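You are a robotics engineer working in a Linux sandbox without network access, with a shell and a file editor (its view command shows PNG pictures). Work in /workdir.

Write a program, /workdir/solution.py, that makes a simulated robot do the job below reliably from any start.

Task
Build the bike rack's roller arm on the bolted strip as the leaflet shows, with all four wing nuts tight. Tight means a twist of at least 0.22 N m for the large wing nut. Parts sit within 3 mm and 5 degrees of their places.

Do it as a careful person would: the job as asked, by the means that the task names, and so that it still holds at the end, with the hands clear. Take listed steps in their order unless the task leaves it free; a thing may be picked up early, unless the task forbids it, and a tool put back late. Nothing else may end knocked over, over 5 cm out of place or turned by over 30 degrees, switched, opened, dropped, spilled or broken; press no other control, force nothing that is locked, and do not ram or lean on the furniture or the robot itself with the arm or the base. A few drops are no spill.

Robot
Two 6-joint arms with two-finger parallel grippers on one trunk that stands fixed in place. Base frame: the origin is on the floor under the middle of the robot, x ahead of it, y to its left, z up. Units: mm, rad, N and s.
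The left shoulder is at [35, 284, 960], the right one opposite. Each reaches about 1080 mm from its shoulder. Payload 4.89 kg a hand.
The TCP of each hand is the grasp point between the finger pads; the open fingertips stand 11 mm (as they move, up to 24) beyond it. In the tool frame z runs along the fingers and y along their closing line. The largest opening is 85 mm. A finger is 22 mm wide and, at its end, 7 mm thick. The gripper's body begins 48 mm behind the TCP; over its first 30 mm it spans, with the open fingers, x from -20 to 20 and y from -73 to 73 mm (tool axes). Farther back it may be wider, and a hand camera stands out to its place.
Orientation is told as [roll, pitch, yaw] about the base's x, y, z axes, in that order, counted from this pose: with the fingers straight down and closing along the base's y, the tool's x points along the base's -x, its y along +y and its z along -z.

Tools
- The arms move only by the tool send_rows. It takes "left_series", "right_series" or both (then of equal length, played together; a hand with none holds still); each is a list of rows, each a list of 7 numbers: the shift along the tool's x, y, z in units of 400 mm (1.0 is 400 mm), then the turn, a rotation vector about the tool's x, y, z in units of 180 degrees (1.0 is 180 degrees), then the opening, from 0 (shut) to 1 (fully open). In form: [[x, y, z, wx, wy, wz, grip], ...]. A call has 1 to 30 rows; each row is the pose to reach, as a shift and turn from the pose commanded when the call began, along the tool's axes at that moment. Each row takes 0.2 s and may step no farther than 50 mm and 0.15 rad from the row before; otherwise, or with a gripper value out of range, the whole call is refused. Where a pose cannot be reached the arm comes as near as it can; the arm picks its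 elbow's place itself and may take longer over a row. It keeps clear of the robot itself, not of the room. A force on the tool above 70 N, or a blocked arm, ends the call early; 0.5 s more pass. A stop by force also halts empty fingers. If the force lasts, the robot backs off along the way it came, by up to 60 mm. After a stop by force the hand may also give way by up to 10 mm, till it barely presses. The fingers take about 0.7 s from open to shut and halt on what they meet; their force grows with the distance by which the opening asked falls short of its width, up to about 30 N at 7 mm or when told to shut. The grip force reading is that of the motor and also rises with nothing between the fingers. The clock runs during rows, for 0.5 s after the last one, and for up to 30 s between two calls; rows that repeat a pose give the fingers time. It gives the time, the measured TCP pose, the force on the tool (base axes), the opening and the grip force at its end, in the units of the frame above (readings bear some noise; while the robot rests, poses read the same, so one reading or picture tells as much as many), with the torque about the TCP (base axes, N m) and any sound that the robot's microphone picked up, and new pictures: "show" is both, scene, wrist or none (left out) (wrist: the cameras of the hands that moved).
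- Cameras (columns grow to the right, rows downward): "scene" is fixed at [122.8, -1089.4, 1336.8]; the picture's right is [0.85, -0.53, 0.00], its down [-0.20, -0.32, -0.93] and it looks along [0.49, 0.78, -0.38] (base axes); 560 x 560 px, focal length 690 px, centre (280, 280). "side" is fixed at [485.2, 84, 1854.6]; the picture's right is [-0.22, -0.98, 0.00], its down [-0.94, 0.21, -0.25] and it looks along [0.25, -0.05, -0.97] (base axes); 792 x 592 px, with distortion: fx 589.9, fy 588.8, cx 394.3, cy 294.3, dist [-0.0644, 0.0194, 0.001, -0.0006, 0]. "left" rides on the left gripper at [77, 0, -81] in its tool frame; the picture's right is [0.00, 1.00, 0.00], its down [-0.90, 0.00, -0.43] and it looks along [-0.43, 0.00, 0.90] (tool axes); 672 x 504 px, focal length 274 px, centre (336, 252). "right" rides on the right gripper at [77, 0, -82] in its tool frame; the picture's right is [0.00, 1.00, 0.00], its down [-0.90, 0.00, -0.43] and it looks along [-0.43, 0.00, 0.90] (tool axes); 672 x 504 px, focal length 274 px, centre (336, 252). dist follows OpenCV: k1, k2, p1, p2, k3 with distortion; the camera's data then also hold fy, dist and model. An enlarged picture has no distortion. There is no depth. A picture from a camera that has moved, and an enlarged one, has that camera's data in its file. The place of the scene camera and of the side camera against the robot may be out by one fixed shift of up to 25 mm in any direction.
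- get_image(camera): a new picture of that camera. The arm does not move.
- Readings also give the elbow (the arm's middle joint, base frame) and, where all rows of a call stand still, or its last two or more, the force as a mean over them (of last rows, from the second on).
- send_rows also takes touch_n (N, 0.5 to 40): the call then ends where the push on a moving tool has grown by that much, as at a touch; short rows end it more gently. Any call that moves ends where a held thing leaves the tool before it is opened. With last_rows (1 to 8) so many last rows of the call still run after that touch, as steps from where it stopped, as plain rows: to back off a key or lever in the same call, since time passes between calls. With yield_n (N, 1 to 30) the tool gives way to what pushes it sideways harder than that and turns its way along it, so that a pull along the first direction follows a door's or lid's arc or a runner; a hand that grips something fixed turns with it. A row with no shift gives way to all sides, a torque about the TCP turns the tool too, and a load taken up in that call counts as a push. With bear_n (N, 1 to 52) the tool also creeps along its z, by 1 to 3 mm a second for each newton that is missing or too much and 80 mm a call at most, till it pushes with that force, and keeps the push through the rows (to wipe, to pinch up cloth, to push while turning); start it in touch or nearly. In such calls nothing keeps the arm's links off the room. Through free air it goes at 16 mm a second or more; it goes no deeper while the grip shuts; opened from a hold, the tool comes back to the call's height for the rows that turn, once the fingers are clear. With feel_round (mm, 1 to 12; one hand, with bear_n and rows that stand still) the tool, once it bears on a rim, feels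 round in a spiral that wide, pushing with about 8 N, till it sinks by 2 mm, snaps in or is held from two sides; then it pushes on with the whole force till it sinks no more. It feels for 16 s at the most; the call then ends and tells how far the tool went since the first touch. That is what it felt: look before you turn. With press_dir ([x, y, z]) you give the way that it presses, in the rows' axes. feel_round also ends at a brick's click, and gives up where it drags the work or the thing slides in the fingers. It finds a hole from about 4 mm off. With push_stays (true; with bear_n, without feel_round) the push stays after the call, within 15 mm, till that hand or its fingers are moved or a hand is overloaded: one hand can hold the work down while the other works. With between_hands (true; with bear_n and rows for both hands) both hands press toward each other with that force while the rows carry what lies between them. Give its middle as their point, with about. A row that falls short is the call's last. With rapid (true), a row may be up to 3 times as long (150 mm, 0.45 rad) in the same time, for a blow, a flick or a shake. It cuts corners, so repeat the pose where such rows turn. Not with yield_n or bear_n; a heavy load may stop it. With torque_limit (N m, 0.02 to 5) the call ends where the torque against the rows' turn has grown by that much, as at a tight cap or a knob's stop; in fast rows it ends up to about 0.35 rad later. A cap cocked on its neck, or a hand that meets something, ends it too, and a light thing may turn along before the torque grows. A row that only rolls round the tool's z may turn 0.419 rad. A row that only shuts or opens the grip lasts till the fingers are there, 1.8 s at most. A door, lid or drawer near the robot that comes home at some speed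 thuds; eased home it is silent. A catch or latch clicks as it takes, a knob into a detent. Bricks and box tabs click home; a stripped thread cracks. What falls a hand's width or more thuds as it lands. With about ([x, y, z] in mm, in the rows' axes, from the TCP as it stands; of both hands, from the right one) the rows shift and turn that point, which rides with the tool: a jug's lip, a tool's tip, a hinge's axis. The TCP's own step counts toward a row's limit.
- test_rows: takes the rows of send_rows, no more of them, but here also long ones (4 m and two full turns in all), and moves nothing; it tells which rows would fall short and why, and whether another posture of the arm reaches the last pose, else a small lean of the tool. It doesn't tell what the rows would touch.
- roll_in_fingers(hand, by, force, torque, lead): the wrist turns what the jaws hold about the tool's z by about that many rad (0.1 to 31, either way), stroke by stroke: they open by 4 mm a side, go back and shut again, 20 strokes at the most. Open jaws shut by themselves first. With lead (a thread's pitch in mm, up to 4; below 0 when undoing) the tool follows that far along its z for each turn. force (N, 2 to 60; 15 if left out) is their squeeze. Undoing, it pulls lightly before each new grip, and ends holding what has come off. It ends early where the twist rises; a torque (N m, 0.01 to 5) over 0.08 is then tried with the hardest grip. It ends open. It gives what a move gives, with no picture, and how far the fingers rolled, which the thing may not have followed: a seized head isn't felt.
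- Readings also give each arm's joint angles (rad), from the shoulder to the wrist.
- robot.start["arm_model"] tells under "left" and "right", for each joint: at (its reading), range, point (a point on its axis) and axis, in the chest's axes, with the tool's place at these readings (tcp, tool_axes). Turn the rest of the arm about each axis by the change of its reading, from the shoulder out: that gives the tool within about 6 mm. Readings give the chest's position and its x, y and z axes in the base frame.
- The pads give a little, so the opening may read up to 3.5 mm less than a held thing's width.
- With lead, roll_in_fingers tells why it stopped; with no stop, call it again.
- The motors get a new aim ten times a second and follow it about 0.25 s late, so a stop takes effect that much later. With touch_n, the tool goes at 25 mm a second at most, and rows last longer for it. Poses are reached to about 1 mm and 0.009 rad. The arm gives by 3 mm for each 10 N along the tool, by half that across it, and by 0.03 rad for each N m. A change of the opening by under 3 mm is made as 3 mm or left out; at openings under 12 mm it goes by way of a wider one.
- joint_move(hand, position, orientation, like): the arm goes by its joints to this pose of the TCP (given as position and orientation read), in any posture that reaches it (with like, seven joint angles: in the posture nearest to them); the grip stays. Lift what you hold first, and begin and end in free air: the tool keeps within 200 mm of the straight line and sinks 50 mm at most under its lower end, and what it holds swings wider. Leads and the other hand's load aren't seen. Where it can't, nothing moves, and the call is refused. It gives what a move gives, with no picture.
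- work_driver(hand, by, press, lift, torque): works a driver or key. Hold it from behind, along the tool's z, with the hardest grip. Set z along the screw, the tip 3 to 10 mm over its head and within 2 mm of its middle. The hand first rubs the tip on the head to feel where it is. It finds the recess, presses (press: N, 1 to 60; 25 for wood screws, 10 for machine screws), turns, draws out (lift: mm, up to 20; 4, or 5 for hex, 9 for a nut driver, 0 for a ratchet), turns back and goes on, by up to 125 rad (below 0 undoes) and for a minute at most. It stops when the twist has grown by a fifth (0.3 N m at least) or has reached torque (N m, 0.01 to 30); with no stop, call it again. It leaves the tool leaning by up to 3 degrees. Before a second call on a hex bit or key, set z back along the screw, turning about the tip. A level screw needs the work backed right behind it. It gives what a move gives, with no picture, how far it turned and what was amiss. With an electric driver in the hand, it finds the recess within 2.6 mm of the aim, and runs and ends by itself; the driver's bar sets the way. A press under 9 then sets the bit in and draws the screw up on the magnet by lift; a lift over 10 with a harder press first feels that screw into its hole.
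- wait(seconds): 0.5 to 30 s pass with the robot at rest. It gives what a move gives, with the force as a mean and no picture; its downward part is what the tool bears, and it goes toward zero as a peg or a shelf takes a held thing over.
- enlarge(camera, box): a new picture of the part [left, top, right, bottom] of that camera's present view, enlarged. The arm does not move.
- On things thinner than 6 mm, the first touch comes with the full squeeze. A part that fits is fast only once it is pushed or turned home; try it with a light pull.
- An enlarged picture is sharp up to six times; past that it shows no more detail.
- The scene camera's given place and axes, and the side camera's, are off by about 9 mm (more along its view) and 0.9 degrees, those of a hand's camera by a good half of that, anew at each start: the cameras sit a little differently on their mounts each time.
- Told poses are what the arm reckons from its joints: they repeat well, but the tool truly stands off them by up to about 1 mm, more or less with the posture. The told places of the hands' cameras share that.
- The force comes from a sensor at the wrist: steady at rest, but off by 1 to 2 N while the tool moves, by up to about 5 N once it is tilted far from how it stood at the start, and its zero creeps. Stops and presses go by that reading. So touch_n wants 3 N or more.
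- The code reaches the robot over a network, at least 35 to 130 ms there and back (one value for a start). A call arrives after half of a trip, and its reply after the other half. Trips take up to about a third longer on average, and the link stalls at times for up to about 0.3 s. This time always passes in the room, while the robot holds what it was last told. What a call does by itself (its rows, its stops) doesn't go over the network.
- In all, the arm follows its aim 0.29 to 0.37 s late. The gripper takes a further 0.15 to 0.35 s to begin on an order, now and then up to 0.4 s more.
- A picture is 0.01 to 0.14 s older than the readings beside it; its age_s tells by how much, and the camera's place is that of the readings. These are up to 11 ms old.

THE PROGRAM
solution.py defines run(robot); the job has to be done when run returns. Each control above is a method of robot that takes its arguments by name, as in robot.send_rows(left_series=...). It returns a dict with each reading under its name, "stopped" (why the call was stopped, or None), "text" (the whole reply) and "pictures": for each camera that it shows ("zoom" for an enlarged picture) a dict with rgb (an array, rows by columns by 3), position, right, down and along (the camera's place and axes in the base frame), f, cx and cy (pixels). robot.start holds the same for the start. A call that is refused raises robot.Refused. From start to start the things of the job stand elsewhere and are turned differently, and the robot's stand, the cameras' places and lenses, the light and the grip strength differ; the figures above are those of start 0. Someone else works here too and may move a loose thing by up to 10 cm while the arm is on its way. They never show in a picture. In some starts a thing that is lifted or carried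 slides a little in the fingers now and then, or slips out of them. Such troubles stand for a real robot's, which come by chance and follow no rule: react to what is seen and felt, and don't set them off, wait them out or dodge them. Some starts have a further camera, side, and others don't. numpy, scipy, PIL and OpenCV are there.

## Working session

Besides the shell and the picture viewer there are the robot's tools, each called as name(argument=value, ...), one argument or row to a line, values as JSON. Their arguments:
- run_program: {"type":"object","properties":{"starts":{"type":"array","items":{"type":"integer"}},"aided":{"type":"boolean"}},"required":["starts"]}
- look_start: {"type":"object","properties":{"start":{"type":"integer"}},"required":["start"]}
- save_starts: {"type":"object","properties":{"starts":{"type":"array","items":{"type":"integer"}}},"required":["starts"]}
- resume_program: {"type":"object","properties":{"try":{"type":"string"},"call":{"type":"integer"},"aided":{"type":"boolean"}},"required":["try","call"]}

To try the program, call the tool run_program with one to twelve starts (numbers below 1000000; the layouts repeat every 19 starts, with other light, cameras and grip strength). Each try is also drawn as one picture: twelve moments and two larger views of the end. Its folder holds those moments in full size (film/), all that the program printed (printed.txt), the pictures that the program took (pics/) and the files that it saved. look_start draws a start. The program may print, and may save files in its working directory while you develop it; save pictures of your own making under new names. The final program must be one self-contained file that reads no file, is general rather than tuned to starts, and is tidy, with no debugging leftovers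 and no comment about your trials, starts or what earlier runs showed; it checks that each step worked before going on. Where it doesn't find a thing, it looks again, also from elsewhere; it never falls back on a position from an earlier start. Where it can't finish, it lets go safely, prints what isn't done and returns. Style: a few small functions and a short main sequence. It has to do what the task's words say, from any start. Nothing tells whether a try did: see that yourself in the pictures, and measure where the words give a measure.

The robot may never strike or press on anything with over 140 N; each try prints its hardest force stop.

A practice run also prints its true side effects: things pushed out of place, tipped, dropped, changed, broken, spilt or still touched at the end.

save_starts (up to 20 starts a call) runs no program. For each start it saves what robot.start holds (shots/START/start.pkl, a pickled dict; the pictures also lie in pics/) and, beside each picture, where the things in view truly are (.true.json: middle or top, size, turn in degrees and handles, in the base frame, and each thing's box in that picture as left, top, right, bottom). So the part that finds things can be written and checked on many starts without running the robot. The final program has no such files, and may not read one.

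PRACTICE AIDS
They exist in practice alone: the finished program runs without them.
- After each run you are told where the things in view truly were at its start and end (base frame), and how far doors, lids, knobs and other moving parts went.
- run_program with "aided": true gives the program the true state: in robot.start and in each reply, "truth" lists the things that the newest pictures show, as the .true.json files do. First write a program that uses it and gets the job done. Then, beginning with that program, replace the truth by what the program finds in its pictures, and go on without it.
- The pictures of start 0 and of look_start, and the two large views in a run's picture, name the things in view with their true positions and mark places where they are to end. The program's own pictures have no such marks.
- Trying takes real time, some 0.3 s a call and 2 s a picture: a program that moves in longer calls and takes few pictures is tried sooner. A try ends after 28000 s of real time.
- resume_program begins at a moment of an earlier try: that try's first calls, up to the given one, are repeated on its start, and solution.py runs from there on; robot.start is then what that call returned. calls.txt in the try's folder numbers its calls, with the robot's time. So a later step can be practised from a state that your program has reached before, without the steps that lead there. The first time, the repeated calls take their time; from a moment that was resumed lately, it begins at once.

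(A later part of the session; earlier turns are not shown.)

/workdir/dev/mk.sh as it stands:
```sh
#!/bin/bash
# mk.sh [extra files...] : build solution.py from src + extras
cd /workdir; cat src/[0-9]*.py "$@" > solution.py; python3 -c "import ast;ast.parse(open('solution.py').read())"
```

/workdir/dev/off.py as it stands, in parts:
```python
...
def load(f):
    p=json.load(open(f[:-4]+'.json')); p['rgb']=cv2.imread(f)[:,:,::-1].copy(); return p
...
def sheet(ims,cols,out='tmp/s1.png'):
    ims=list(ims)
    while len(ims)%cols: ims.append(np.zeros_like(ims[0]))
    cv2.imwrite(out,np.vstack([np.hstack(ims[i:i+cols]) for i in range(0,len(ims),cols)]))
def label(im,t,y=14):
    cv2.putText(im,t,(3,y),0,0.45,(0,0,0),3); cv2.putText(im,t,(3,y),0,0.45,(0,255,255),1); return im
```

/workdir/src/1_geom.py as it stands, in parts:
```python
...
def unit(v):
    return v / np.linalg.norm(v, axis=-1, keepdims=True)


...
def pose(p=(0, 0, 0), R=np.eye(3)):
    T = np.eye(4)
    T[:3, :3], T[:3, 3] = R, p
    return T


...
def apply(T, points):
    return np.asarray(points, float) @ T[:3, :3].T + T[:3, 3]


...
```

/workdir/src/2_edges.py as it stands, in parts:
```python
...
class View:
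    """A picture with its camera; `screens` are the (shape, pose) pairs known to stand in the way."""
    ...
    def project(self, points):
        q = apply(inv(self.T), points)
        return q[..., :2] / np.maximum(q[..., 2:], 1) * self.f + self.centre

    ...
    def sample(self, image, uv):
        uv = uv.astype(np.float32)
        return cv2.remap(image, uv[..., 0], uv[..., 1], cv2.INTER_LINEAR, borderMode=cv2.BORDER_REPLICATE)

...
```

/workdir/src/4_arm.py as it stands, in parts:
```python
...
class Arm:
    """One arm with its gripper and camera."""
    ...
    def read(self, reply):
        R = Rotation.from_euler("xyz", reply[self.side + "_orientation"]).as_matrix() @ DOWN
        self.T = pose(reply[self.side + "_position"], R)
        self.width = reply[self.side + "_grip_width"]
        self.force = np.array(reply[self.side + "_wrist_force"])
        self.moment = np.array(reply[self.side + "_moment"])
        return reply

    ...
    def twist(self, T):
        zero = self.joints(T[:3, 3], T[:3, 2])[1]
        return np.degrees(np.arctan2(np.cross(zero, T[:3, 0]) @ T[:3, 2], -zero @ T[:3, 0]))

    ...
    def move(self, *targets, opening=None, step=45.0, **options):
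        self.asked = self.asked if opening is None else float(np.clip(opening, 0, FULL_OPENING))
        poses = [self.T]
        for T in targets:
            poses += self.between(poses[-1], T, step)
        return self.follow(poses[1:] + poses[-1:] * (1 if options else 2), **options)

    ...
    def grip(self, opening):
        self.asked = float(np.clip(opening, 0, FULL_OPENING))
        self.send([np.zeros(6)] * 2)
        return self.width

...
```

run_program(
  starts=[1,2,3,4,5,7,8,9,11,13,15,18],
  aided=true,
)

```text
start 1: the program ran to its end; ended at 80 s after 38 calls; force stops 0; side effects: none; picture: runs/011_start1/film.png
truly, at the start (base frame, mm): tyre flange middle [728.0, 294.0, 756.0], turned 54.0 degrees; tyre flange middle [829.0, 287.0, 756.0], turned -2.0 degrees; oiled roller middle [650.0, -18.0, 782.0], turned 73.0 degrees; tyre flange middle [592.0, 157.0, 756.0], turned 46.0 degrees; tyre flange middle [617.0, -84.0, 756.0], turned -18.0 degrees; oiled roller middle [714.0, -25.0, 782.0], turned -1.0 degrees; short spacer middle [825.0, -397.0, 767.0], turned -78.0 degrees; short spacer middle [836.0, -548.0, 767.0], turned 6.0 degrees; short spacer middle [855.0, -457.0, 767.0], turned -90.0 degrees; short spacer middle [887.0, -614.0, 767.0], turned -171.0 degrees; tyre fork middle [842.0, 165.0, 771.0], turned -90.0 degrees; cover strip middle [870.0, -165.0, 771.0], turned -90.0 degrees; wide washer middle [770.0, -400.0, 765.0], turned -90.0 degrees; wide washer middle [770.0, -455.0, 765.0], turned -90.0 degrees; wide washer middle [770.0, -510.0, 765.0], turned -90.0 degrees; wide washer middle [770.0, -565.0, 765.0], turned -90.0 degrees
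truly, at the end (base frame, mm): tyre flange middle [728.0, 294.0, 756.0], turned 54.0 degrees; tyre flange middle [829.0, 287.0, 756.0], turned -2.0 degrees; oiled roller middle [650.0, -18.0, 782.0], turned 73.0 degrees; tyre flange middle [592.0, 157.0, 756.0], turned 46.0 degrees; tyre flange middle [617.0, -84.0, 756.0], turned -18.0 degrees; oiled roller middle [714.0, -25.0, 782.0], turned -1.0 degrees; short spacer middle [825.0, -397.0, 767.0], turned -78.0 degrees; short spacer middle [836.0, -548.0, 767.0], turned 6.0 degrees; short spacer middle [855.0, -457.0, 767.0], turned -90.0 degrees; short spacer middle [887.0, -614.0, 767.0], turned -171.0 degrees; tyre fork middle [842.0, 165.0, 771.0], turned -90.0 degrees; cover strip middle [870.0, -165.0, 771.0], turned -90.0 degrees; wide washer middle [770.0, -400.0, 765.0], turned -90.0 degrees; wide washer middle [770.0, -455.0, 765.0], turned -90.0 degrees; wide washer middle [770.0, -510.0, 765.0], turned -90.0 degrees; wide washer middle [770.0, -565.0, 765.0], turned -90.0 degrees

start 2: the program ran to its end; ended at 80 s after 38 calls; force stops 0; side effects: none; picture: runs/011_start2/film.png
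truly, at the start (base frame, mm): tyre flange middle [564.0, 284.0, 756.0], turned 64.0 degrees; tyre flange middle [664.0, 276.0, 756.0], turned -15.0 degrees; oiled roller middle [658.0, -83.0, 782.0], turned 68.0 degrees; tyre flange middle [547.0, 197.0, 756.0], turned -13.0 degrees; tyre flange middle [705.0, 202.0, 756.0], turned -74.0 degrees; oiled roller middle [639.0, -23.0, 782.0], turned -133.0 degrees; short spacer middle [541.0, -434.0, 767.0], turned 159.0 degrees; short spacer middle [796.0, -592.0, 767.0], turned 105.0 degrees; short spacer middle [805.0, -457.0, 767.0], turned -90.0 degrees; short spacer middle [661.0, -449.0, 767.0], turned 173.0 degrees; tyre fork middle [792.0, 165.0, 771.0], turned -90.0 degrees; cover strip middle [820.0, -165.0, 771.0], turned -90.0 degrees; wide washer middle [720.0, -400.0, 765.0], turned -90.0 degrees; wide washer middle [720.0, -455.0, 765.0], turned -90.0 degrees; wide washer middle [720.0, -510.0, 765.0], turned -90.0 degrees; wide washer middle [720.0, -565.0, 765.0], turned -90.0 degrees
truly, at the end (base frame, mm): tyre flange middle [564.0, 284.0, 756.0], turned 64.0 degrees; tyre flange middle [664.0, 276.0, 756.0], turned -15.0 degrees; oiled roller middle [658.0, -83.0, 782.0], turned 68.0 degrees; tyre flange middle [547.0, 197.0, 756.0], turned -13.0 degrees; tyre flange middle [705.0, 202.0, 756.0], turned -74.0 degrees; oiled roller middle [639.0, -23.0, 782.0], turned -133.0 degrees; short spacer middle [541.0, -434.0, 767.0], turned 159.0 degrees; short spacer middle [796.0, -592.0, 767.0], turned 105.0 degrees; short spacer middle [805.0, -457.0, 767.0], turned -90.0 degrees; short spacer middle [661.0, -449.0, 767.0], turned 173.0 degrees; tyre fork middle [792.0, 165.0, 771.0], turned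 -90.0 degrees; cover strip middle [820.0, -165.0, 771.0], turned -90.0 degrees; wide washer middle [720.0, -400.0, 765.0], turned -90.0 degrees; wide washer middle [720.0, -455.0, 765.0], turned -90.0 degrees; wide washer middle [720.0, -510.0, 765.0], turned -90.0 degrees; wide washer middle [720.0, -565.0, 765.0], turned -90.0 degrees

start 3: the program ran to its end; ended at 79 s after 38 calls; force stops 0; side effects: none; picture: runs/011_start3/film.png
truly, at the start (base frame, mm): tyre flange middle [544.0, 172.0, 756.0], turned -69.0 degrees; tyre flange middle [670.0, 389.0, 756.0], turned -54.0 degrees; oiled roller middle [651.0, 110.0, 782.0], turned 18.0 degrees; tyre flange middle [577.0, 92.0, 756.0], turned 174.0 degrees; tyre flange middle [559.0, 340.0, 756.0], turned -4.0 degrees; oiled roller middle [795.0, 140.0, 782.0], turned 122.0 degrees; short spacer middle [585.0, -222.0, 767.0], turned 57.0 degrees; short spacer middle [671.0, -414.0, 767.0], turned 160.0 degrees; short spacer middle [782.0, -378.0, 767.0], turned -161.0 degrees; short spacer middle [848.0, -500.0, 767.0], turned -167.0 degrees; tyre fork middle [792.0, 265.0, 771.0], turned -90.0 degrees; cover strip middle [820.0, -65.0, 771.0], turned -90.0 degrees; wide washer middle [720.0, -300.0, 765.0], turned -90.0 degrees; wide washer middle [720.0, -355.0, 765.0], turned -90.0 degrees; wide washer middle [720.0, -410.0, 765.0], turned -90.0 degrees; wide washer middle [720.0, -465.0, 765.0], turned -90.0 degrees
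truly, at the end (base frame, mm): tyre flange middle [544.0, 172.0, 756.0], turned -69.0 degrees; tyre flange middle [670.0, 389.0, 756.0], turned -54.0 degrees; oiled roller middle [651.0, 110.0, 782.0], turned 18.0 degrees; tyre flange middle [577.0, 92.0, 756.0], turned 174.0 degrees; tyre flange middle [559.0, 340.0, 756.0], turned -4.0 degrees; oiled roller middle [795.0, 140.0, 782.0], turned 122.0 degrees; short spacer middle [585.0, -222.0, 767.0], turned 57.0 degrees; short spacer middle [671.0, -414.0, 767.0], turned 160.0 degrees; short spacer middle [782.0, -378.0, 767.0], turned -161.0 degrees; short spacer middle [848.0, -500.0, 767.0], turned -167.0 degrees; tyre fork middle [792.0, 265.0, 771.0], turned -90.0 degrees; cover strip middle [820.0, -65.0, 771.0], turned -90.0 degrees; wide washer middle [720.0, -300.0, 765.0], turned -90.0 degrees; wide washer middle [720.0, -355.0, 765.0], turned -90.0 degrees; wide washer middle [720.0, -410.0, 765.0], turned -90.0 degrees; wide washer middle [720.0, -465.0, 765.0], turned -90.0 degrees

start 4: the program ran to its end; ended at 83 s after 38 calls; force stops 0; side effects: none; picture: runs/011_start4/film.png
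truly, at the start (base frame, mm): tyre flange middle [826.0, 315.0, 756.0], turned 22.0 degrees; tyre flange middle [737.0, 245.0, 756.0], turned -170.0 degrees; oiled roller middle [689.0, 67.0, 782.0], turned -70.0 degrees; tyre flange middle [636.0, 315.0, 756.0], turned 28.0 degrees; tyre flange middle [891.0, 412.0, 756.0], turned -43.0 degrees; oiled roller middle [719.0, 175.0, 782.0], turned 27.0 degrees; short spacer middle [623.0, -137.0, 763.0], turned -142.0 degrees; short spacer middle [905.0, -369.0, 767.0], turned -90.0 degrees; short spacer middle [929.0, -283.0, 767.0], turned -31.0 degrees; short spacer middle [909.0, -463.0, 767.0], turned 136.0 degrees; tyre fork middle [892.0, 315.0, 771.0], turned -90.0 degrees; cover strip middle [920.0, -15.0, 771.0], turned -90.0 degrees; wide washer middle [820.0, -250.0, 765.0], turned -90.0 degrees; wide washer middle [820.0, -305.0, 765.0], turned -90.0 degrees; wide washer middle [820.0, -360.0, 765.0], turned -90.0 degrees; wide washer middle [820.0, -415.0, 765.0], turned -90.0 degrees
truly, at the end (base frame, mm): tyre flange middle [826.0, 315.0, 756.0], turned 22.0 degrees; tyre flange middle [737.0, 245.0, 756.0], turned -170.0 degrees; oiled roller middle [689.0, 67.0, 782.0], turned -70.0 degrees; tyre flange middle [636.0, 315.0, 756.0], turned 28.0 degrees; tyre flange middle [891.0, 412.0, 756.0], turned -43.0 degrees; oiled roller middle [719.0, 175.0, 782.0], turned 27.0 degrees; short spacer middle [623.0, -137.0, 763.0], turned -142.0 degrees; short spacer middle [905.0, -369.0, 767.0], turned -90.0 degrees; short spacer middle [929.0, -283.0, 767.0], turned -31.0 degrees; short spacer middle [909.0, -463.0, 767.0], turned 136.0 degrees; tyre fork middle [892.0, 315.0, 771.0], turned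 -90.0 degrees; cover strip middle [920.0, -15.0, 771.0], turned -90.0 degrees; wide washer middle [820.0, -250.0, 765.0], turned -90.0 degrees; wide washer middle [820.0, -305.0, 765.0], turned -90.0 degrees; wide washer middle [820.0, -360.0, 765.0], turned -90.0 degrees; wide washer middle [820.0, -415.0, 765.0], turned -90.0 degrees

start 5: the program ran to its end; ended at 81 s after 38 calls; force stops 0; side effects: none; picture: runs/011_start5/film.png
truly, at the start (base frame, mm): tyre flange middle [499.0, 384.0, 756.0], turned 123.0 degrees; tyre flange middle [528.0, 81.0, 756.0], turned -171.0 degrees; oiled roller middle [649.0, 167.0, 782.0], turned 37.0 degrees; tyre flange middle [674.0, 358.0, 756.0], turned -166.0 degrees; tyre flange middle [523.0, 284.0, 756.0], turned 11.0 degrees; oiled roller middle [614.0, 98.0, 782.0], turned 26.0 degrees; short spacer middle [510.0, -184.0, 767.0], turned -59.0 degrees; short spacer middle [801.0, -414.0, 767.0], turned -45.0 degrees; short spacer middle [523.0, -476.0, 767.0], turned 87.0 degrees; short spacer middle [587.0, -492.0, 767.0], turned 56.0 degrees; tyre fork middle [742.0, 265.0, 771.0], turned -90.0 degrees; cover strip middle [770.0, -65.0, 771.0], turned -90.0 degrees; wide washer middle [670.0, -300.0, 765.0], turned -90.0 degrees; wide washer middle [670.0, -355.0, 765.0], turned -90.0 degrees; wide washer middle [670.0, -410.0, 765.0], turned -90.0 degrees; wide washer middle [670.0, -465.0, 765.0], turned -90.0 degrees
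truly, at the end (base frame, mm): tyre flange middle [499.0, 384.0, 756.0], turned 123.0 degrees; tyre flange middle [528.0, 81.0, 756.0], turned -171.0 degrees; oiled roller middle [649.0, 167.0, 782.0], turned 37.0 degrees; tyre flange middle [674.0, 358.0, 756.0], turned -166.0 degrees; tyre flange middle [523.0, 284.0, 756.0], turned 11.0 degrees; oiled roller middle [614.0, 98.0, 782.0], turned 26.0 degrees; short spacer middle [510.0, -184.0, 767.0], turned -59.0 degrees; short spacer middle [801.0, -414.0, 767.0], turned -45.0 degrees; short spacer middle [523.0, -476.0, 767.0], turned 87.0 degrees; short spacer middle [587.0, -492.0, 767.0], turned 56.0 degrees; tyre fork middle [742.0, 265.0, 771.0], turned -90.0 degrees; cover strip middle [770.0, -65.0, 771.0], turned -90.0 degrees; wide washer middle [670.0, -300.0, 765.0], turned -90.0 degrees; wide washer middle [670.0, -355.0, 765.0], turned -90.0 degrees; wide washer middle [670.0, -410.0, 765.0], turned -90.0 degrees; wide washer middle [670.0, -465.0, 765.0], turned -90.0 degrees

start 7: the program ran to its end; ended at 80 s after 38 calls; force stops 0; side effects: none; picture: runs/011_start7/film.png
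truly, at the start (base frame, mm): tyre flange middle [693.0, 453.0, 753.0], turned -172.0 degrees; tyre flange middle [809.0, 374.0, 756.0], turned -73.0 degrees; oiled roller middle [876.0, 198.0, 782.0], turned 96.0 degrees; tyre flange middle [765.0, 289.0, 756.0], turned -46.0 degrees; tyre flange middle [676.0, 104.0, 756.0], turned -136.0 degrees; oiled roller middle [694.0, 222.0, 782.0], turned -145.0 degrees; short spacer middle [905.0, -245.0, 767.0], turned -90.0 degrees; short spacer middle [894.0, -370.0, 767.0], turned -113.0 degrees; short spacer middle [752.0, -313.0, 767.0], turned -88.0 degrees; short spacer middle [932.0, -307.0, 767.0], turned 52.0 degrees; tyre fork middle [892.0, 315.0, 771.0], turned -90.0 degrees; cover strip middle [920.0, -15.0, 771.0], turned -90.0 degrees; wide washer middle [820.0, -250.0, 765.0], turned -90.0 degrees; wide washer middle [820.0, -305.0, 765.0], turned -90.0 degrees; wide washer middle [820.0, -360.0, 765.0], turned -90.0 degrees; wide washer middle [820.0, -415.0, 765.0], turned -90.0 degrees
truly, at the end (base frame, mm): tyre flange middle [693.0, 453.0, 753.0], turned -172.0 degrees; tyre flange middle [809.0, 374.0, 756.0], turned -73.0 degrees; oiled roller middle [876.0, 198.0, 782.0], turned 96.0 degrees; tyre flange middle [765.0, 289.0, 756.0], turned -46.0 degrees; tyre flange middle [676.0, 104.0, 756.0], turned -136.0 degrees; oiled roller middle [694.0, 222.0, 782.0], turned -145.0 degrees; short spacer middle [905.0, -245.0, 767.0], turned -90.0 degrees; short spacer middle [894.0, -370.0, 767.0], turned -113.0 degrees; short spacer middle [752.0, -313.0, 767.0], turned -88.0 degrees; short spacer middle [932.0, -307.0, 767.0], turned 52.0 degrees; tyre fork middle [892.0, 315.0, 771.0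], turned -90.0 degrees; cover strip middle [920.0, -15.0, 771.0], turned -90.0 degrees; wide washer middle [820.0, -250.0, 765.0], turned -90.0 degrees; wide washer middle [820.0, -305.0, 765.0], turned -90.0 degrees; wide washer middle [820.0, -360.0, 765.0], turned -90.0 degrees; wide washer middle [820.0, -415.0, 765.0], turned -90.0 degrees

start 8: the program ran to its end; ended at 82 s after 37 calls; force stops 0; side effects: none; picture: runs/011_start8/film.png
truly, at the start (base frame, mm): tyre flange middle [896.0, 478.0, 756.0], turned 92.0 degrees; tyre flange middle [813.0, 449.0, 756.0], turned 134.0 degrees; oiled roller middle [769.0, 207.0, 782.0], turned 1.0 degrees; tyre flange middle [663.0, 293.0, 756.0], turned -113.0 degrees; tyre flange middle [758.0, 356.0, 756.0], turned -76.0 degrees; oiled roller middle [730.0, 143.0, 782.0], turned 100.0 degrees; short spacer middle [731.0, -153.0, 767.0], turned 152.0 degrees; short spacer middle [669.0, -377.0, 767.0], turned -109.0 degrees; short spacer middle [738.0, -250.0, 767.0], turned -56.0 degrees; short spacer middle [896.0, -251.0, 767.0], turned -15.0 degrees; tyre fork middle [892.0, 365.0, 771.0], turned -90.0 degrees; cover strip middle [920.0, 35.0, 771.0], turned -90.0 degrees; wide washer middle [820.0, -200.0, 765.0], turned -90.0 degrees; wide washer middle [820.0, -255.0, 765.0], turned -90.0 degrees; wide washer middle [820.0, -310.0, 765.0], turned -90.0 degrees; wide washer middle [820.0, -365.0, 765.0], turned -90.0 degrees
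truly, at the end (base frame, mm): tyre flange middle [896.0, 478.0, 756.0], turned 92.0 degrees; tyre flange middle [813.0, 449.0, 756.0], turned 134.0 degrees; oiled roller middle [769.0, 207.0, 782.0], turned 1.0 degrees; tyre flange middle [663.0, 293.0, 756.0], turned -113.0 degrees; tyre flange middle [758.0, 356.0, 756.0], turned -76.0 degrees; oiled roller middle [730.0, 143.0, 782.0], turned 100.0 degrees; short spacer middle [731.0, -153.0, 767.0], turned 152.0 degrees; short spacer middle [669.0, -377.0, 767.0], turned -109.0 degrees; short spacer middle [738.0, -250.0, 767.0], turned -56.0 degrees; short spacer middle [896.0, -251.0, 767.0], turned -15.0 degrees; tyre fork middle [892.0, 365.0, 771.0], turned -90.0 degrees; cover strip middle [920.0, 35.0, 771.0], turned -90.0 degrees; wide washer middle [820.0, -200.0, 765.0], turned -90.0 degrees; wide washer middle [820.0, -255.0, 765.0], turned -90.0 degrees; wide washer middle [820.0, -310.0, 765.0], turned -90.0 degrees; wide washer middle [820.0, -365.0, 765.0], turned -90.0 degrees

start 9: the program ran to its end; ended at 78 s after 38 calls; force stops 0; side effects: none; picture: runs/011_start9/film.png
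truly, at the start (base frame, mm): tyre flange middle [586.0, 315.0, 756.0], turned -100.0 degrees; tyre flange middle [699.0, 316.0, 756.0], turned -99.0 degrees; oiled roller middle [602.0, 43.0, 782.0], turned -103.0 degrees; tyre flange middle [555.0, -50.0, 756.0], turned 126.0 degrees; tyre flange middle [538.0, 37.0, 756.0], turned -81.0 degrees; oiled roller middle [766.0, 98.0, 782.0], turned 153.0 degrees; short spacer middle [522.0, -290.0, 763.0], turned 7.0 degrees; short spacer middle [559.0, -470.0, 767.0], turned -12.0 degrees; short spacer middle [841.0, -421.0, 767.0], turned -69.0 degrees; short spacer middle [852.0, -515.0, 767.0], turned 155.0 degrees; tyre fork middle [792.0, 215.0, 771.0], turned -90.0 degrees; cover strip middle [820.0, -115.0, 771.0], turned -90.0 degrees; wide washer middle [720.0, -350.0, 765.0], turned -90.0 degrees; wide washer middle [720.0, -405.0, 765.0], turned -90.0 degrees; wide washer middle [720.0, -460.0, 765.0], turned -90.0 degrees; wide washer middle [720.0, -515.0, 765.0], turned -90.0 degrees
truly, at the end (base frame, mm): tyre flange middle [586.0, 315.0, 756.0], turned -100.0 degrees; tyre flange middle [699.0, 316.0, 756.0], turned -99.0 degrees; oiled roller middle [602.0, 43.0, 782.0], turned -103.0 degrees; tyre flange middle [555.0, -50.0, 756.0], turned 126.0 degrees; tyre flange middle [538.0, 37.0, 756.0], turned -81.0 degrees; oiled roller middle [766.0, 98.0, 782.0], turned 153.0 degrees; short spacer middle [522.0, -290.0, 763.0], turned 7.0 degrees; short spacer middle [559.0, -470.0, 767.0], turned -12.0 degrees; short spacer middle [841.0, -421.0, 767.0], turned -69.0 degrees; short spacer middle [852.0, -515.0, 767.0], turned 155.0 degrees; tyre fork middle [792.0, 215.0, 771.0], turned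 -90.0 degrees; cover strip middle [820.0, -115.0, 771.0], turned -90.0 degrees; wide washer middle [720.0, -350.0, 765.0], turned -90.0 degrees; wide washer middle [720.0, -405.0, 765.0], turned -90.0 degrees; wide washer middle [720.0, -460.0, 765.0], turned -90.0 degrees; wide washer middle [720.0, -515.0, 765.0], turned -90.0 degrees

start 11: the program ran to its end; ended at 83 s after 38 calls; force stops 0; side effects: none; picture: runs/011_start11/film.png
truly, at the start (base frame, mm): tyre flange middle [613.0, 221.0, 756.0], turned 168.0 degrees; tyre flange middle [730.0, 447.0, 756.0], turned -114.0 degrees; oiled roller middle [640.0, 87.0, 782.0], turned -87.0 degrees; tyre flange middle [603.0, 434.0, 756.0], turned -169.0 degrees; tyre flange middle [702.0, 338.0, 756.0], turned 145.0 degrees; oiled roller middle [792.0, 210.0, 782.0], turned 47.0 degrees; short spacer middle [652.0, -153.0, 767.0], turned -172.0 degrees; short spacer middle [701.0, -387.0, 767.0], turned 3.0 degrees; short spacer middle [828.0, -391.0, 767.0], turned 21.0 degrees; short spacer middle [837.0, -453.0, 767.0], turned 150.0 degrees; tyre fork middle [842.0, 315.0, 771.0], turned -90.0 degrees; cover strip middle [870.0, -15.0, 771.0], turned -90.0 degrees; wide washer middle [770.0, -250.0, 765.0], turned -90.0 degrees; wide washer middle [770.0, -305.0, 765.0], turned -90.0 degrees; wide washer middle [770.0, -360.0, 765.0], turned -90.0 degrees; wide washer middle [770.0, -415.0, 765.0], turned -90.0 degrees
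truly, at the end (base frame, mm): tyre flange middle [613.0, 221.0, 756.0], turned 168.0 degrees; tyre flange middle [730.0, 447.0, 756.0], turned -114.0 degrees; oiled roller middle [640.0, 87.0, 782.0], turned -87.0 degrees; tyre flange middle [603.0, 434.0, 756.0], turned -169.0 degrees; tyre flange middle [702.0, 338.0, 756.0], turned 145.0 degrees; oiled roller middle [792.0, 210.0, 782.0], turned 47.0 degrees; short spacer middle [652.0, -153.0, 767.0], turned -172.0 degrees; short spacer middle [701.0, -387.0, 767.0], turned 3.0 degrees; short spacer middle [828.0, -391.0, 767.0], turned 21.0 degrees; short spacer middle [837.0, -453.0, 767.0], turned 150.0 degrees; tyre fork middle [842.0, 315.0, 771.0], turned -90.0 degrees; cover strip middle [870.0, -15.0, 771.0], turned -90.0 degrees; wide washer middle [770.0, -250.0, 765.0], turned -90.0 degrees; wide washer middle [770.0, -305.0, 765.0], turned -90.0 degrees; wide washer middle [770.0, -360.0, 765.0], turned -90.0 degrees; wide washer middle [770.0, -415.0, 765.0], turned -90.0 degrees

start 13: the program ran to its end; ended at 82 s after 38 calls; force stops 0; side effects: none; picture: runs/011_start13/film.png
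truly, at the start (base frame, mm): tyre flange middle [561.0, 48.0, 756.0], turned 111.0 degrees; tyre flange middle [714.0, 289.0, 756.0], turned 75.0 degrees; oiled roller middle [659.0, 175.0, 782.0], turned 126.0 degrees; tyre flange middle [556.0, 321.0, 756.0], turned 33.0 degrees; tyre flange middle [533.0, 143.0, 755.0], turned -171.0 degrees; oiled roller middle [794.0, 182.0, 782.0], turned 4.0 degrees; short spacer middle [805.0, -245.0, 767.0], turned -90.0 degrees; short spacer middle [622.0, -293.0, 767.0], turned 178.0 degrees; short spacer middle [790.0, -343.0, 767.0], turned -76.0 degrees; short spacer middle [656.0, -456.0, 767.0], turned -77.0 degrees; tyre fork middle [792.0, 315.0, 771.0], turned -90.0 degrees; cover strip middle [820.0, -15.0, 771.0], turned -90.0 degrees; wide washer middle [720.0, -250.0, 765.0], turned -90.0 degrees; wide washer middle [720.0, -305.0, 765.0], turned -90.0 degrees; wide washer middle [720.0, -360.0, 765.0], turned -90.0 degrees; wide washer middle [720.0, -415.0, 765.0], turned -90.0 degrees
truly, at the end (base frame, mm): tyre flange middle [561.0, 48.0, 756.0], turned 111.0 degrees; tyre flange middle [714.0, 289.0, 756.0], turned 75.0 degrees; oiled roller middle [659.0, 175.0, 782.0], turned 126.0 degrees; tyre flange middle [556.0, 321.0, 756.0], turned 33.0 degrees; tyre flange middle [533.0, 143.0, 755.0], turned -171.0 degrees; oiled roller middle [794.0, 182.0, 782.0], turned 4.0 degrees; short spacer middle [805.0, -245.0, 767.0], turned -90.0 degrees; short spacer middle [622.0, -293.0, 767.0], turned 178.0 degrees; short spacer middle [790.0, -343.0, 767.0], turned -76.0 degrees; short spacer middle [656.0, -456.0, 767.0], turned -77.0 degrees; tyre fork middle [792.0, 315.0, 771.0], turned -90.0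 degrees; cover strip middle [820.0, -15.0, 771.0], turned -90.0 degrees; wide washer middle [720.0, -250.0, 765.0], turned -90.0 degrees; wide washer middle [720.0, -305.0, 765.0], turned -90.0 degrees; wide washer middle [720.0, -360.0, 765.0], turned -90.0 degrees; wide washer middle [720.0, -415.0, 765.0], turned -90.0 degrees

start 15: the program ran to its end; ended at 79 s after 38 calls; force stops 0; side effects: none; picture: runs/011_start15/film.png
truly, at the start (base frame, mm): tyre flange middle [562.0, 423.0, 756.0], turned 30.0 degrees; tyre flange middle [680.0, 395.0, 756.0], turned -90.0 degrees; oiled roller middle [617.0, 214.0, 782.0], turned -49.0 degrees; tyre flange middle [556.0, 313.0, 756.0], turned -169.0 degrees; tyre flange middle [761.0, 429.0, 756.0], turned 1.0 degrees; oiled roller middle [653.0, 52.0, 782.0], turned 177.0 degrees; short spacer middle [570.0, -96.0, 767.0], turned 163.0 degrees; short spacer middle [810.0, -338.0, 767.0], turned 83.0 degrees; short spacer middle [653.0, -367.0, 767.0], turned 129.0 degrees; short spacer middle [829.0, -431.0, 767.0], turned 150.0 degrees; tyre fork middle [792.0, 315.0, 771.0], turned -90.0 degrees; cover strip middle [820.0, -15.0, 771.0], turned -90.0 degrees; wide washer middle [720.0, -250.0, 765.0], turned -90.0 degrees; wide washer middle [720.0, -305.0, 765.0], turned -90.0 degrees; wide washer middle [720.0, -360.0, 765.0], turned -90.0 degrees; wide washer middle [720.0, -415.0, 765.0], turned -90.0 degrees
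truly, at the end (base frame, mm): tyre flange middle [562.0, 423.0, 756.0], turned 30.0 degrees; tyre flange middle [680.0, 395.0, 756.0], turned -90.0 degrees; oiled roller middle [617.0, 214.0, 782.0], turned -49.0 degrees; tyre flange middle [556.0, 313.0, 756.0], turned -169.0 degrees; tyre flange middle [761.0, 429.0, 756.0], turned 1.0 degrees; oiled roller middle [653.0, 52.0, 782.0], turned 177.0 degrees; short spacer middle [570.0, -96.0, 767.0], turned 163.0 degrees; short spacer middle [810.0, -338.0, 767.0], turned 83.0 degrees; short spacer middle [653.0, -367.0, 767.0], turned 129.0 degrees; short spacer middle [829.0, -431.0, 767.0], turned 150.0 degrees; tyre fork middle [792.0, 315.0, 771.0], turned -90.0 degrees; cover strip middle [820.0, -15.0, 771.0], turned -90.0 degrees; wide washer middle [720.0, -250.0, 765.0], turned -90.0 degrees; wide washer middle [720.0, -305.0, 765.0], turned -90.0 degrees; wide washer middle [720.0, -360.0, 765.0], turned -90.0 degrees; wide washer middle [720.0, -415.0, 765.0], turned -90.0 degrees

start 18: the program ran to its end; ended at 80 s after 38 calls; force stops 0; side effects: none; picture: runs/011_start18/film.png
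truly, at the start (base frame, mm): tyre flange middle [734.0, 260.0, 756.0], turned -12.0 degrees; tyre flange middle [729.0, 335.0, 756.0], turned 105.0 degrees; oiled roller middle [636.0, 59.0, 782.0], turned -112.0 degrees; tyre flange middle [843.0, 334.0, 756.0], turned 12.0 degrees; tyre flange middle [766.0, 183.0, 756.0], turned 88.0 degrees; oiled roller middle [666.0, -24.0, 782.0], turned 46.0 degrees; short spacer middle [707.0, -353.0, 767.0], turned 157.0 degrees; short spacer middle [824.0, -456.0, 767.0], turned 121.0 degrees; short spacer middle [893.0, -407.0, 767.0], turned 115.0 degrees; short spacer middle [874.0, -528.0, 767.0], turned 151.0 degrees; tyre fork middle [842.0, 215.0, 771.0], turned -90.0 degrees; cover strip middle [870.0, -115.0, 771.0], turned -90.0 degrees; wide washer middle [770.0, -350.0, 765.0], turned -90.0 degrees; wide washer middle [770.0, -405.0, 765.0], turned -90.0 degrees; wide washer middle [770.0, -460.0, 765.0], turned -90.0 degrees; wide washer middle [770.0, -515.0, 765.0], turned -90.0 degrees
truly, at the end (base frame, mm): tyre flange middle [734.0, 260.0, 756.0], turned -12.0 degrees; tyre flange middle [729.0, 335.0, 756.0], turned 105.0 degrees; oiled roller middle [636.0, 59.0, 782.0], turned -112.0 degrees; tyre flange middle [843.0, 334.0, 756.0], turned 12.0 degrees; tyre flange middle [766.0, 183.0, 756.0], turned 88.0 degrees; oiled roller middle [666.0, -24.0, 782.0], turned 46.0 degrees; short spacer middle [707.0, -353.0, 767.0], turned 157.0 degrees; short spacer middle [824.0, -456.0, 767.0], turned 121.0 degrees; short spacer middle [893.0, -407.0, 767.0], turned 115.0 degrees; short spacer middle [874.0, -528.0, 767.0], turned 151.0 degrees; tyre fork middle [842.0, 215.0, 771.0], turned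 -90.0 degrees; cover strip middle [870.0, -115.0, 771.0], turned -90.0 degrees; wide washer middle [770.0, -350.0, 765.0], turned -90.0 degrees; wide washer middle [770.0, -405.0, 765.0], turned -90.0 degrees; wide washer middle [770.0, -460.0, 765.0], turned -90.0 degrees; wide washer middle [770.0, -515.0, 765.0], turned -90.0 degrees
```

```bash
cd /workdir; ls -la --time-style=full-iso runs/011*/printed.txt runs/011*/solution.py | cut -c 40-; df -h /workdir | tail -1
```

```text
26 07:33:22.063163179 +0000 runs/011_start1/printed.txt
26 07:33:21.741392168 +0000 runs/011_start1/solution.py
26 07:34:29.627578141 +0000 runs/011_start11/printed.txt
26 07:34:29.308402581 +0000 runs/011_start11/solution.py
26 07:34:01.185065917 +0000 runs/011_start13/printed.txt
26 07:34:00.826935538 +0000 runs/011_start13/solution.py
26 07:33:51.089298409 +0000 runs/011_start15/printed.txt
26 07:33:50.795111776 +0000 runs/011_start15/solution.py
26 07:34:42.610057408 +0000 runs/011_start18/printed.txt
26 07:34:42.288730937 +0000 runs/011_start18/solution.py
26 07:33:10.187154407 +0000 runs/011_start2/printed.txt
26 07:33:09.870689286 +0000 runs/011_start2/solution.py
26 07:33:09.908197613 +0000 runs/011_start3/printed.txt
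26 07:33:09.599441152 +0000 runs/011_start3/solution.py
26 07:34:01.847577125 +0000 runs/011_start4/printed.txt
26 07:34:01.544192606 +0000 runs/011_start4/solution.py
26 07:34:37.783390256 +0000 runs/011_start5/printed.txt
26 07:34:37.467777305 +0000 runs/011_start5/solution.py
26 07:33:16.227575458 +0000 runs/011_start7/printed.txt
26 07:33:15.913807256 +0000 runs/011_start7/solution.py
26 07:34:29.926370664 +0000 runs/011_start8/printed.txt
26 07:34:29.600736113 +0000 runs/011_start8/solution.py
26 07:33:49.367304632 +0000 runs/011_start9/printed.txt
26 07:33:49.061819210 +0000 runs/011_start9/solution.py
/dev/vda        252G  2.1G   80G   3% /
```

```bash
cd /workdir
cat >> dev/off.py <<'E'
import pickle
COVER={0:(920,-15),1:(870,-165),2:(820,-165),3:(820,-65),4:(920,-15),5:(770,-65),6:(770,-65),7:(920,-15),8:(920,35),9:(820,-115),10:(970,-15),11:(870,-15),12:(870,-65),13:(820,-15),14:(920,-165),15:(820,-15),16:(920,-115),17:(920,-165),18:(870,-115)}
HAVE=[0,1,2,3,4,5,7,8,9,10,11,13,14,15,17,18]
def getlog(n): return pickle.load(open(glob.glob(f'/workdir/runs/01[01]_start{n}/log.pkl')[0],'rb'))
def tiles(log,side):
    P=[p for tag,s,T,p in log if tag=='tile' and s==side]
    return dict(P[0],rgb=np.vstack([np.hstack([P[0]['rgb'],P[1]['rgb']]),np.hstack([P[2]['rgb'],P[3]['rgb']])]))
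def truth(n):
    out=[]
    for f in glob.glob(f'/workdir/shots/{n}/pics/*.true.json'):
        for t in json.load(open(f))['things']:
            if not any(t['centre']==o['centre'] for o in out): out.append(t)
    return out
E
python3 - <<'E'
exec(open('dev/off.py').read())
ims=[]
for n,side in ((14,'right'),(17,'right'),(2,'right'),(0,'left')):
    ims.append(cv2.resize(tiles(getlog(n),side)['rgb'][:,:,2::-1],(896,672),interpolation=cv2.INTER_AREA))
sheet(ims,2)
E
```

```text
(no output)
```

View /workdir/tmp/s1.png

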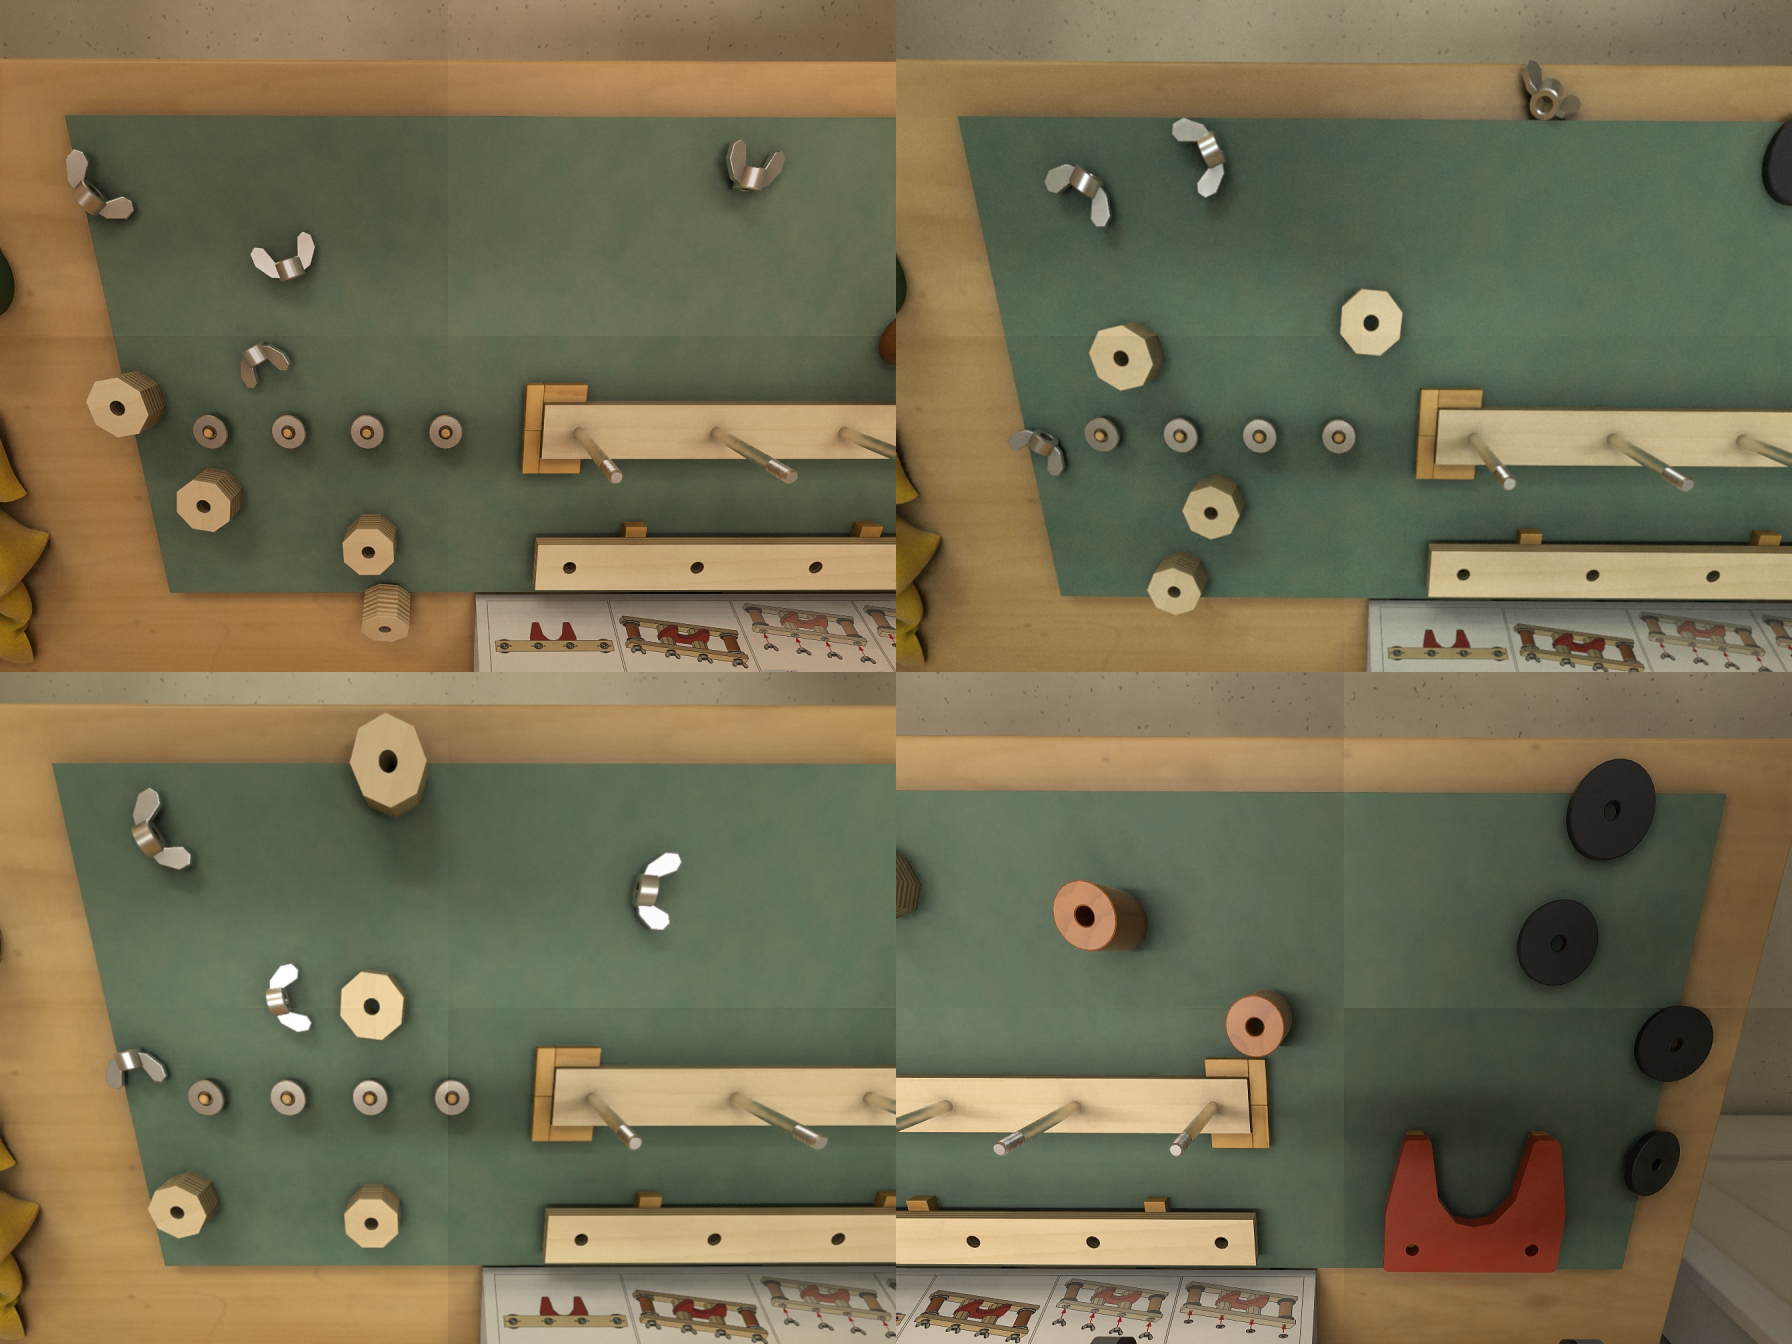

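```bash
cd /workdir; cat > dev/s2.py <<'E'


def run(robot):
    import pickle
    A=Arm(robot,'right'); S=View(robot.start['pictures']['scene']); log=[]
    p=np.array([430,-420,1000.]); d=unit(p+[0,0,80]-S.T[:3,3]); z=unit(-Z+d*d[2])
    def shot(tag,half):
        c=S.project(apply(A.T,[0,0,-half*0.9]))+.5; r=half*S.f/800
        pic=robot.enlarge(camera='scene',box=[int(c[0]-r*1.15),int(c[1]-r*1.15),int(c[0]+r*1.15),int(c[1]+r*1.15)])['pictures']['zoom']; log.append((tag,A.T.copy(),A.width,pic))
    T=pose(p,np.c_[d,np.cross(z,d),z]); print(A.twist(T))
    A.move(T)
    for w in (85,50,22):
        A.grip(w); shot('front',75)
    T=pose(p,np.c_[np.cross(d,z),d,z]); print(A.twist(T)); A.move(T,opening=50); shot('side',85); shot('side',190)
    pickle.dump(log,open('log.pkl','wb'))
E
dev/mk.sh dev/s2.py
```

```text
(no output)
```

run_program(
  starts=[0],
)

```text
start 0: the program crashed; ended at 18 s after 11 calls; force stops 0; side effects: none; picture: runs/012_start0/film.png
truly, at the start (base frame, mm): tyre flange middle [864.0, 449.0, 755.0], turned -12.0 degrees; tyre flange middle [645.0, 376.0, 756.0], turned 98.0 degrees; oiled roller middle [704.0, 74.0, 782.0], turned -45.0 degrees; tyre flange middle [778.0, 444.0, 756.0], turned 74.0 degrees; tyre flange middle [716.0, 355.0, 756.0], turned 101.0 degrees; oiled roller middle [762.0, 165.0, 782.0], turned -85.0 degrees; short spacer middle [683.0, -68.0, 767.0], turned -25.0 degrees; short spacer middle [749.0, -363.0, 767.0], turned 145.0 degrees; short spacer middle [930.0, -441.0, 767.0], turned 2.0 degrees; short spacer middle [751.0, -455.0, 767.0], turned -22.0 degrees; tyre fork middle [892.0, 315.0, 771.0], turned -90.0 degrees; cover strip middle [920.0, -15.0, 771.0], turned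 -90.0 degrees; wide washer middle [820.0, -250.0, 765.0], turned -90.0 degrees; wide washer middle [820.0, -305.0, 765.0], turned -90.0 degrees; wide washer middle [820.0, -360.0, 765.0], turned -90.0 degrees; wide washer middle [820.0, -415.0, 765.0], turned -90.0 degrees
truly, at the end (base frame, mm): tyre flange middle [864.0, 449.0, 755.0], turned -12.0 degrees; tyre flange middle [645.0, 376.0, 756.0], turned 98.0 degrees; oiled roller middle [704.0, 74.0, 782.0], turned -45.0 degrees; tyre flange middle [778.0, 444.0, 756.0], turned 74.0 degrees; tyre flange middle [716.0, 355.0, 756.0], turned 101.0 degrees; oiled roller middle [762.0, 165.0, 782.0], turned -85.0 degrees; short spacer middle [683.0, -68.0, 767.0], turned -25.0 degrees; short spacer middle [749.0, -363.0, 767.0], turned 145.0 degrees; short spacer middle [930.0, -441.0, 767.0], turned 2.0 degrees; short spacer middle [751.0, -455.0, 767.0], turned -22.0 degrees; tyre fork middle [892.0, 315.0, 771.0], turned -90.0 degrees; cover strip middle [920.0, -15.0, 771.0], turned -90.0 degrees; wide washer middle [820.0, -250.0, 765.0], turned -90.0 degrees; wide washer middle [820.0, -305.0, 765.0], turned -90.0 degrees; wide washer middle [820.0, -360.0, 765.0], turned -90.0 degrees; wide washer middle [820.0, -415.0, 765.0], turned -90.0 degrees
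-106.61335860760593
-16.613358607605928
Traceback (most recent call last):
  File "solution.py", line 427, in run
    T=pose(p,np.c_[np.cross(d,z),d,z]); print(A.twist(T)); A.move(T,opening=50); shot('side',85); shot('side',190)
                                                                                                  ~~~~^^^^^^^^^^^^
  File "solution.py", line 422, in shot
    pic=robot.enlarge(camera='scene',box=[int(c[0]-r*1.15),int(c[1]-r*1.15),int(c[0]+r*1.15),int(c[1]+r*1.15)])['pictures']['zoom']; log.append((tag,A.T.copy(),A.width,pic))
        ~~~~~~~~~~~~~^^^^^^^^^^^^^^^^^^^^^^^^^^^^^^^^^^^^^^^^^^^^^^^^^^^^^^^^^^^^^^^^^^^^^^^^^^^^^^^^^^^^^^^^^^
Refused: -27 is not a number from 0 to 560
```

```bash
cd /workdir; python3 - <<'E'
exec(open('dev/off.py').read())
log=pickle.load(open(glob.glob('runs/012*/log.pkl')[0],'rb'))
ims=[]
for tag,T,w,p in log:
    v=View(p); big=len(ims)==4; k=1.3 if big else 3.2; n=600
    g=(np.arange(n)-n/2)/k; zc=-170 if big else -60
    U,W=np.meshgrid(g,g+zc)
    P=np.stack([0*U,U,W],-1) if tag=='front' else np.stack([U,0*U,W],-1)
    im=np.ascontiguousarray((255*(v.sample(v.rgb,v.project(apply(T,P)))/255)**0.55)[:,:,::-1].astype(np.uint8))
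    st=50 if big else 20
    for t in range(-400,400,st):
        x=int(n/2+t*k); y=int(n/2+(t-zc)*k)
        cv2.line(im,(x,0),(x,n),(255,0,255),1); cv2.line(im,(0,y),(n,y),(255,0,255),1); cv2.putText(im,str(t),(x+2,n-5),0,.4,(0,255,255)); cv2.putText(im,str(t),(2,y-2),0,.4,(0,255,255))
    ims.append(label(im,f'{tag} {w}',30))
sheet(ims,3)
E
```

```text
Traceback (most recent call last):
  File "<stdin>", line 2, in <module>
IndexError: list index out of range
```

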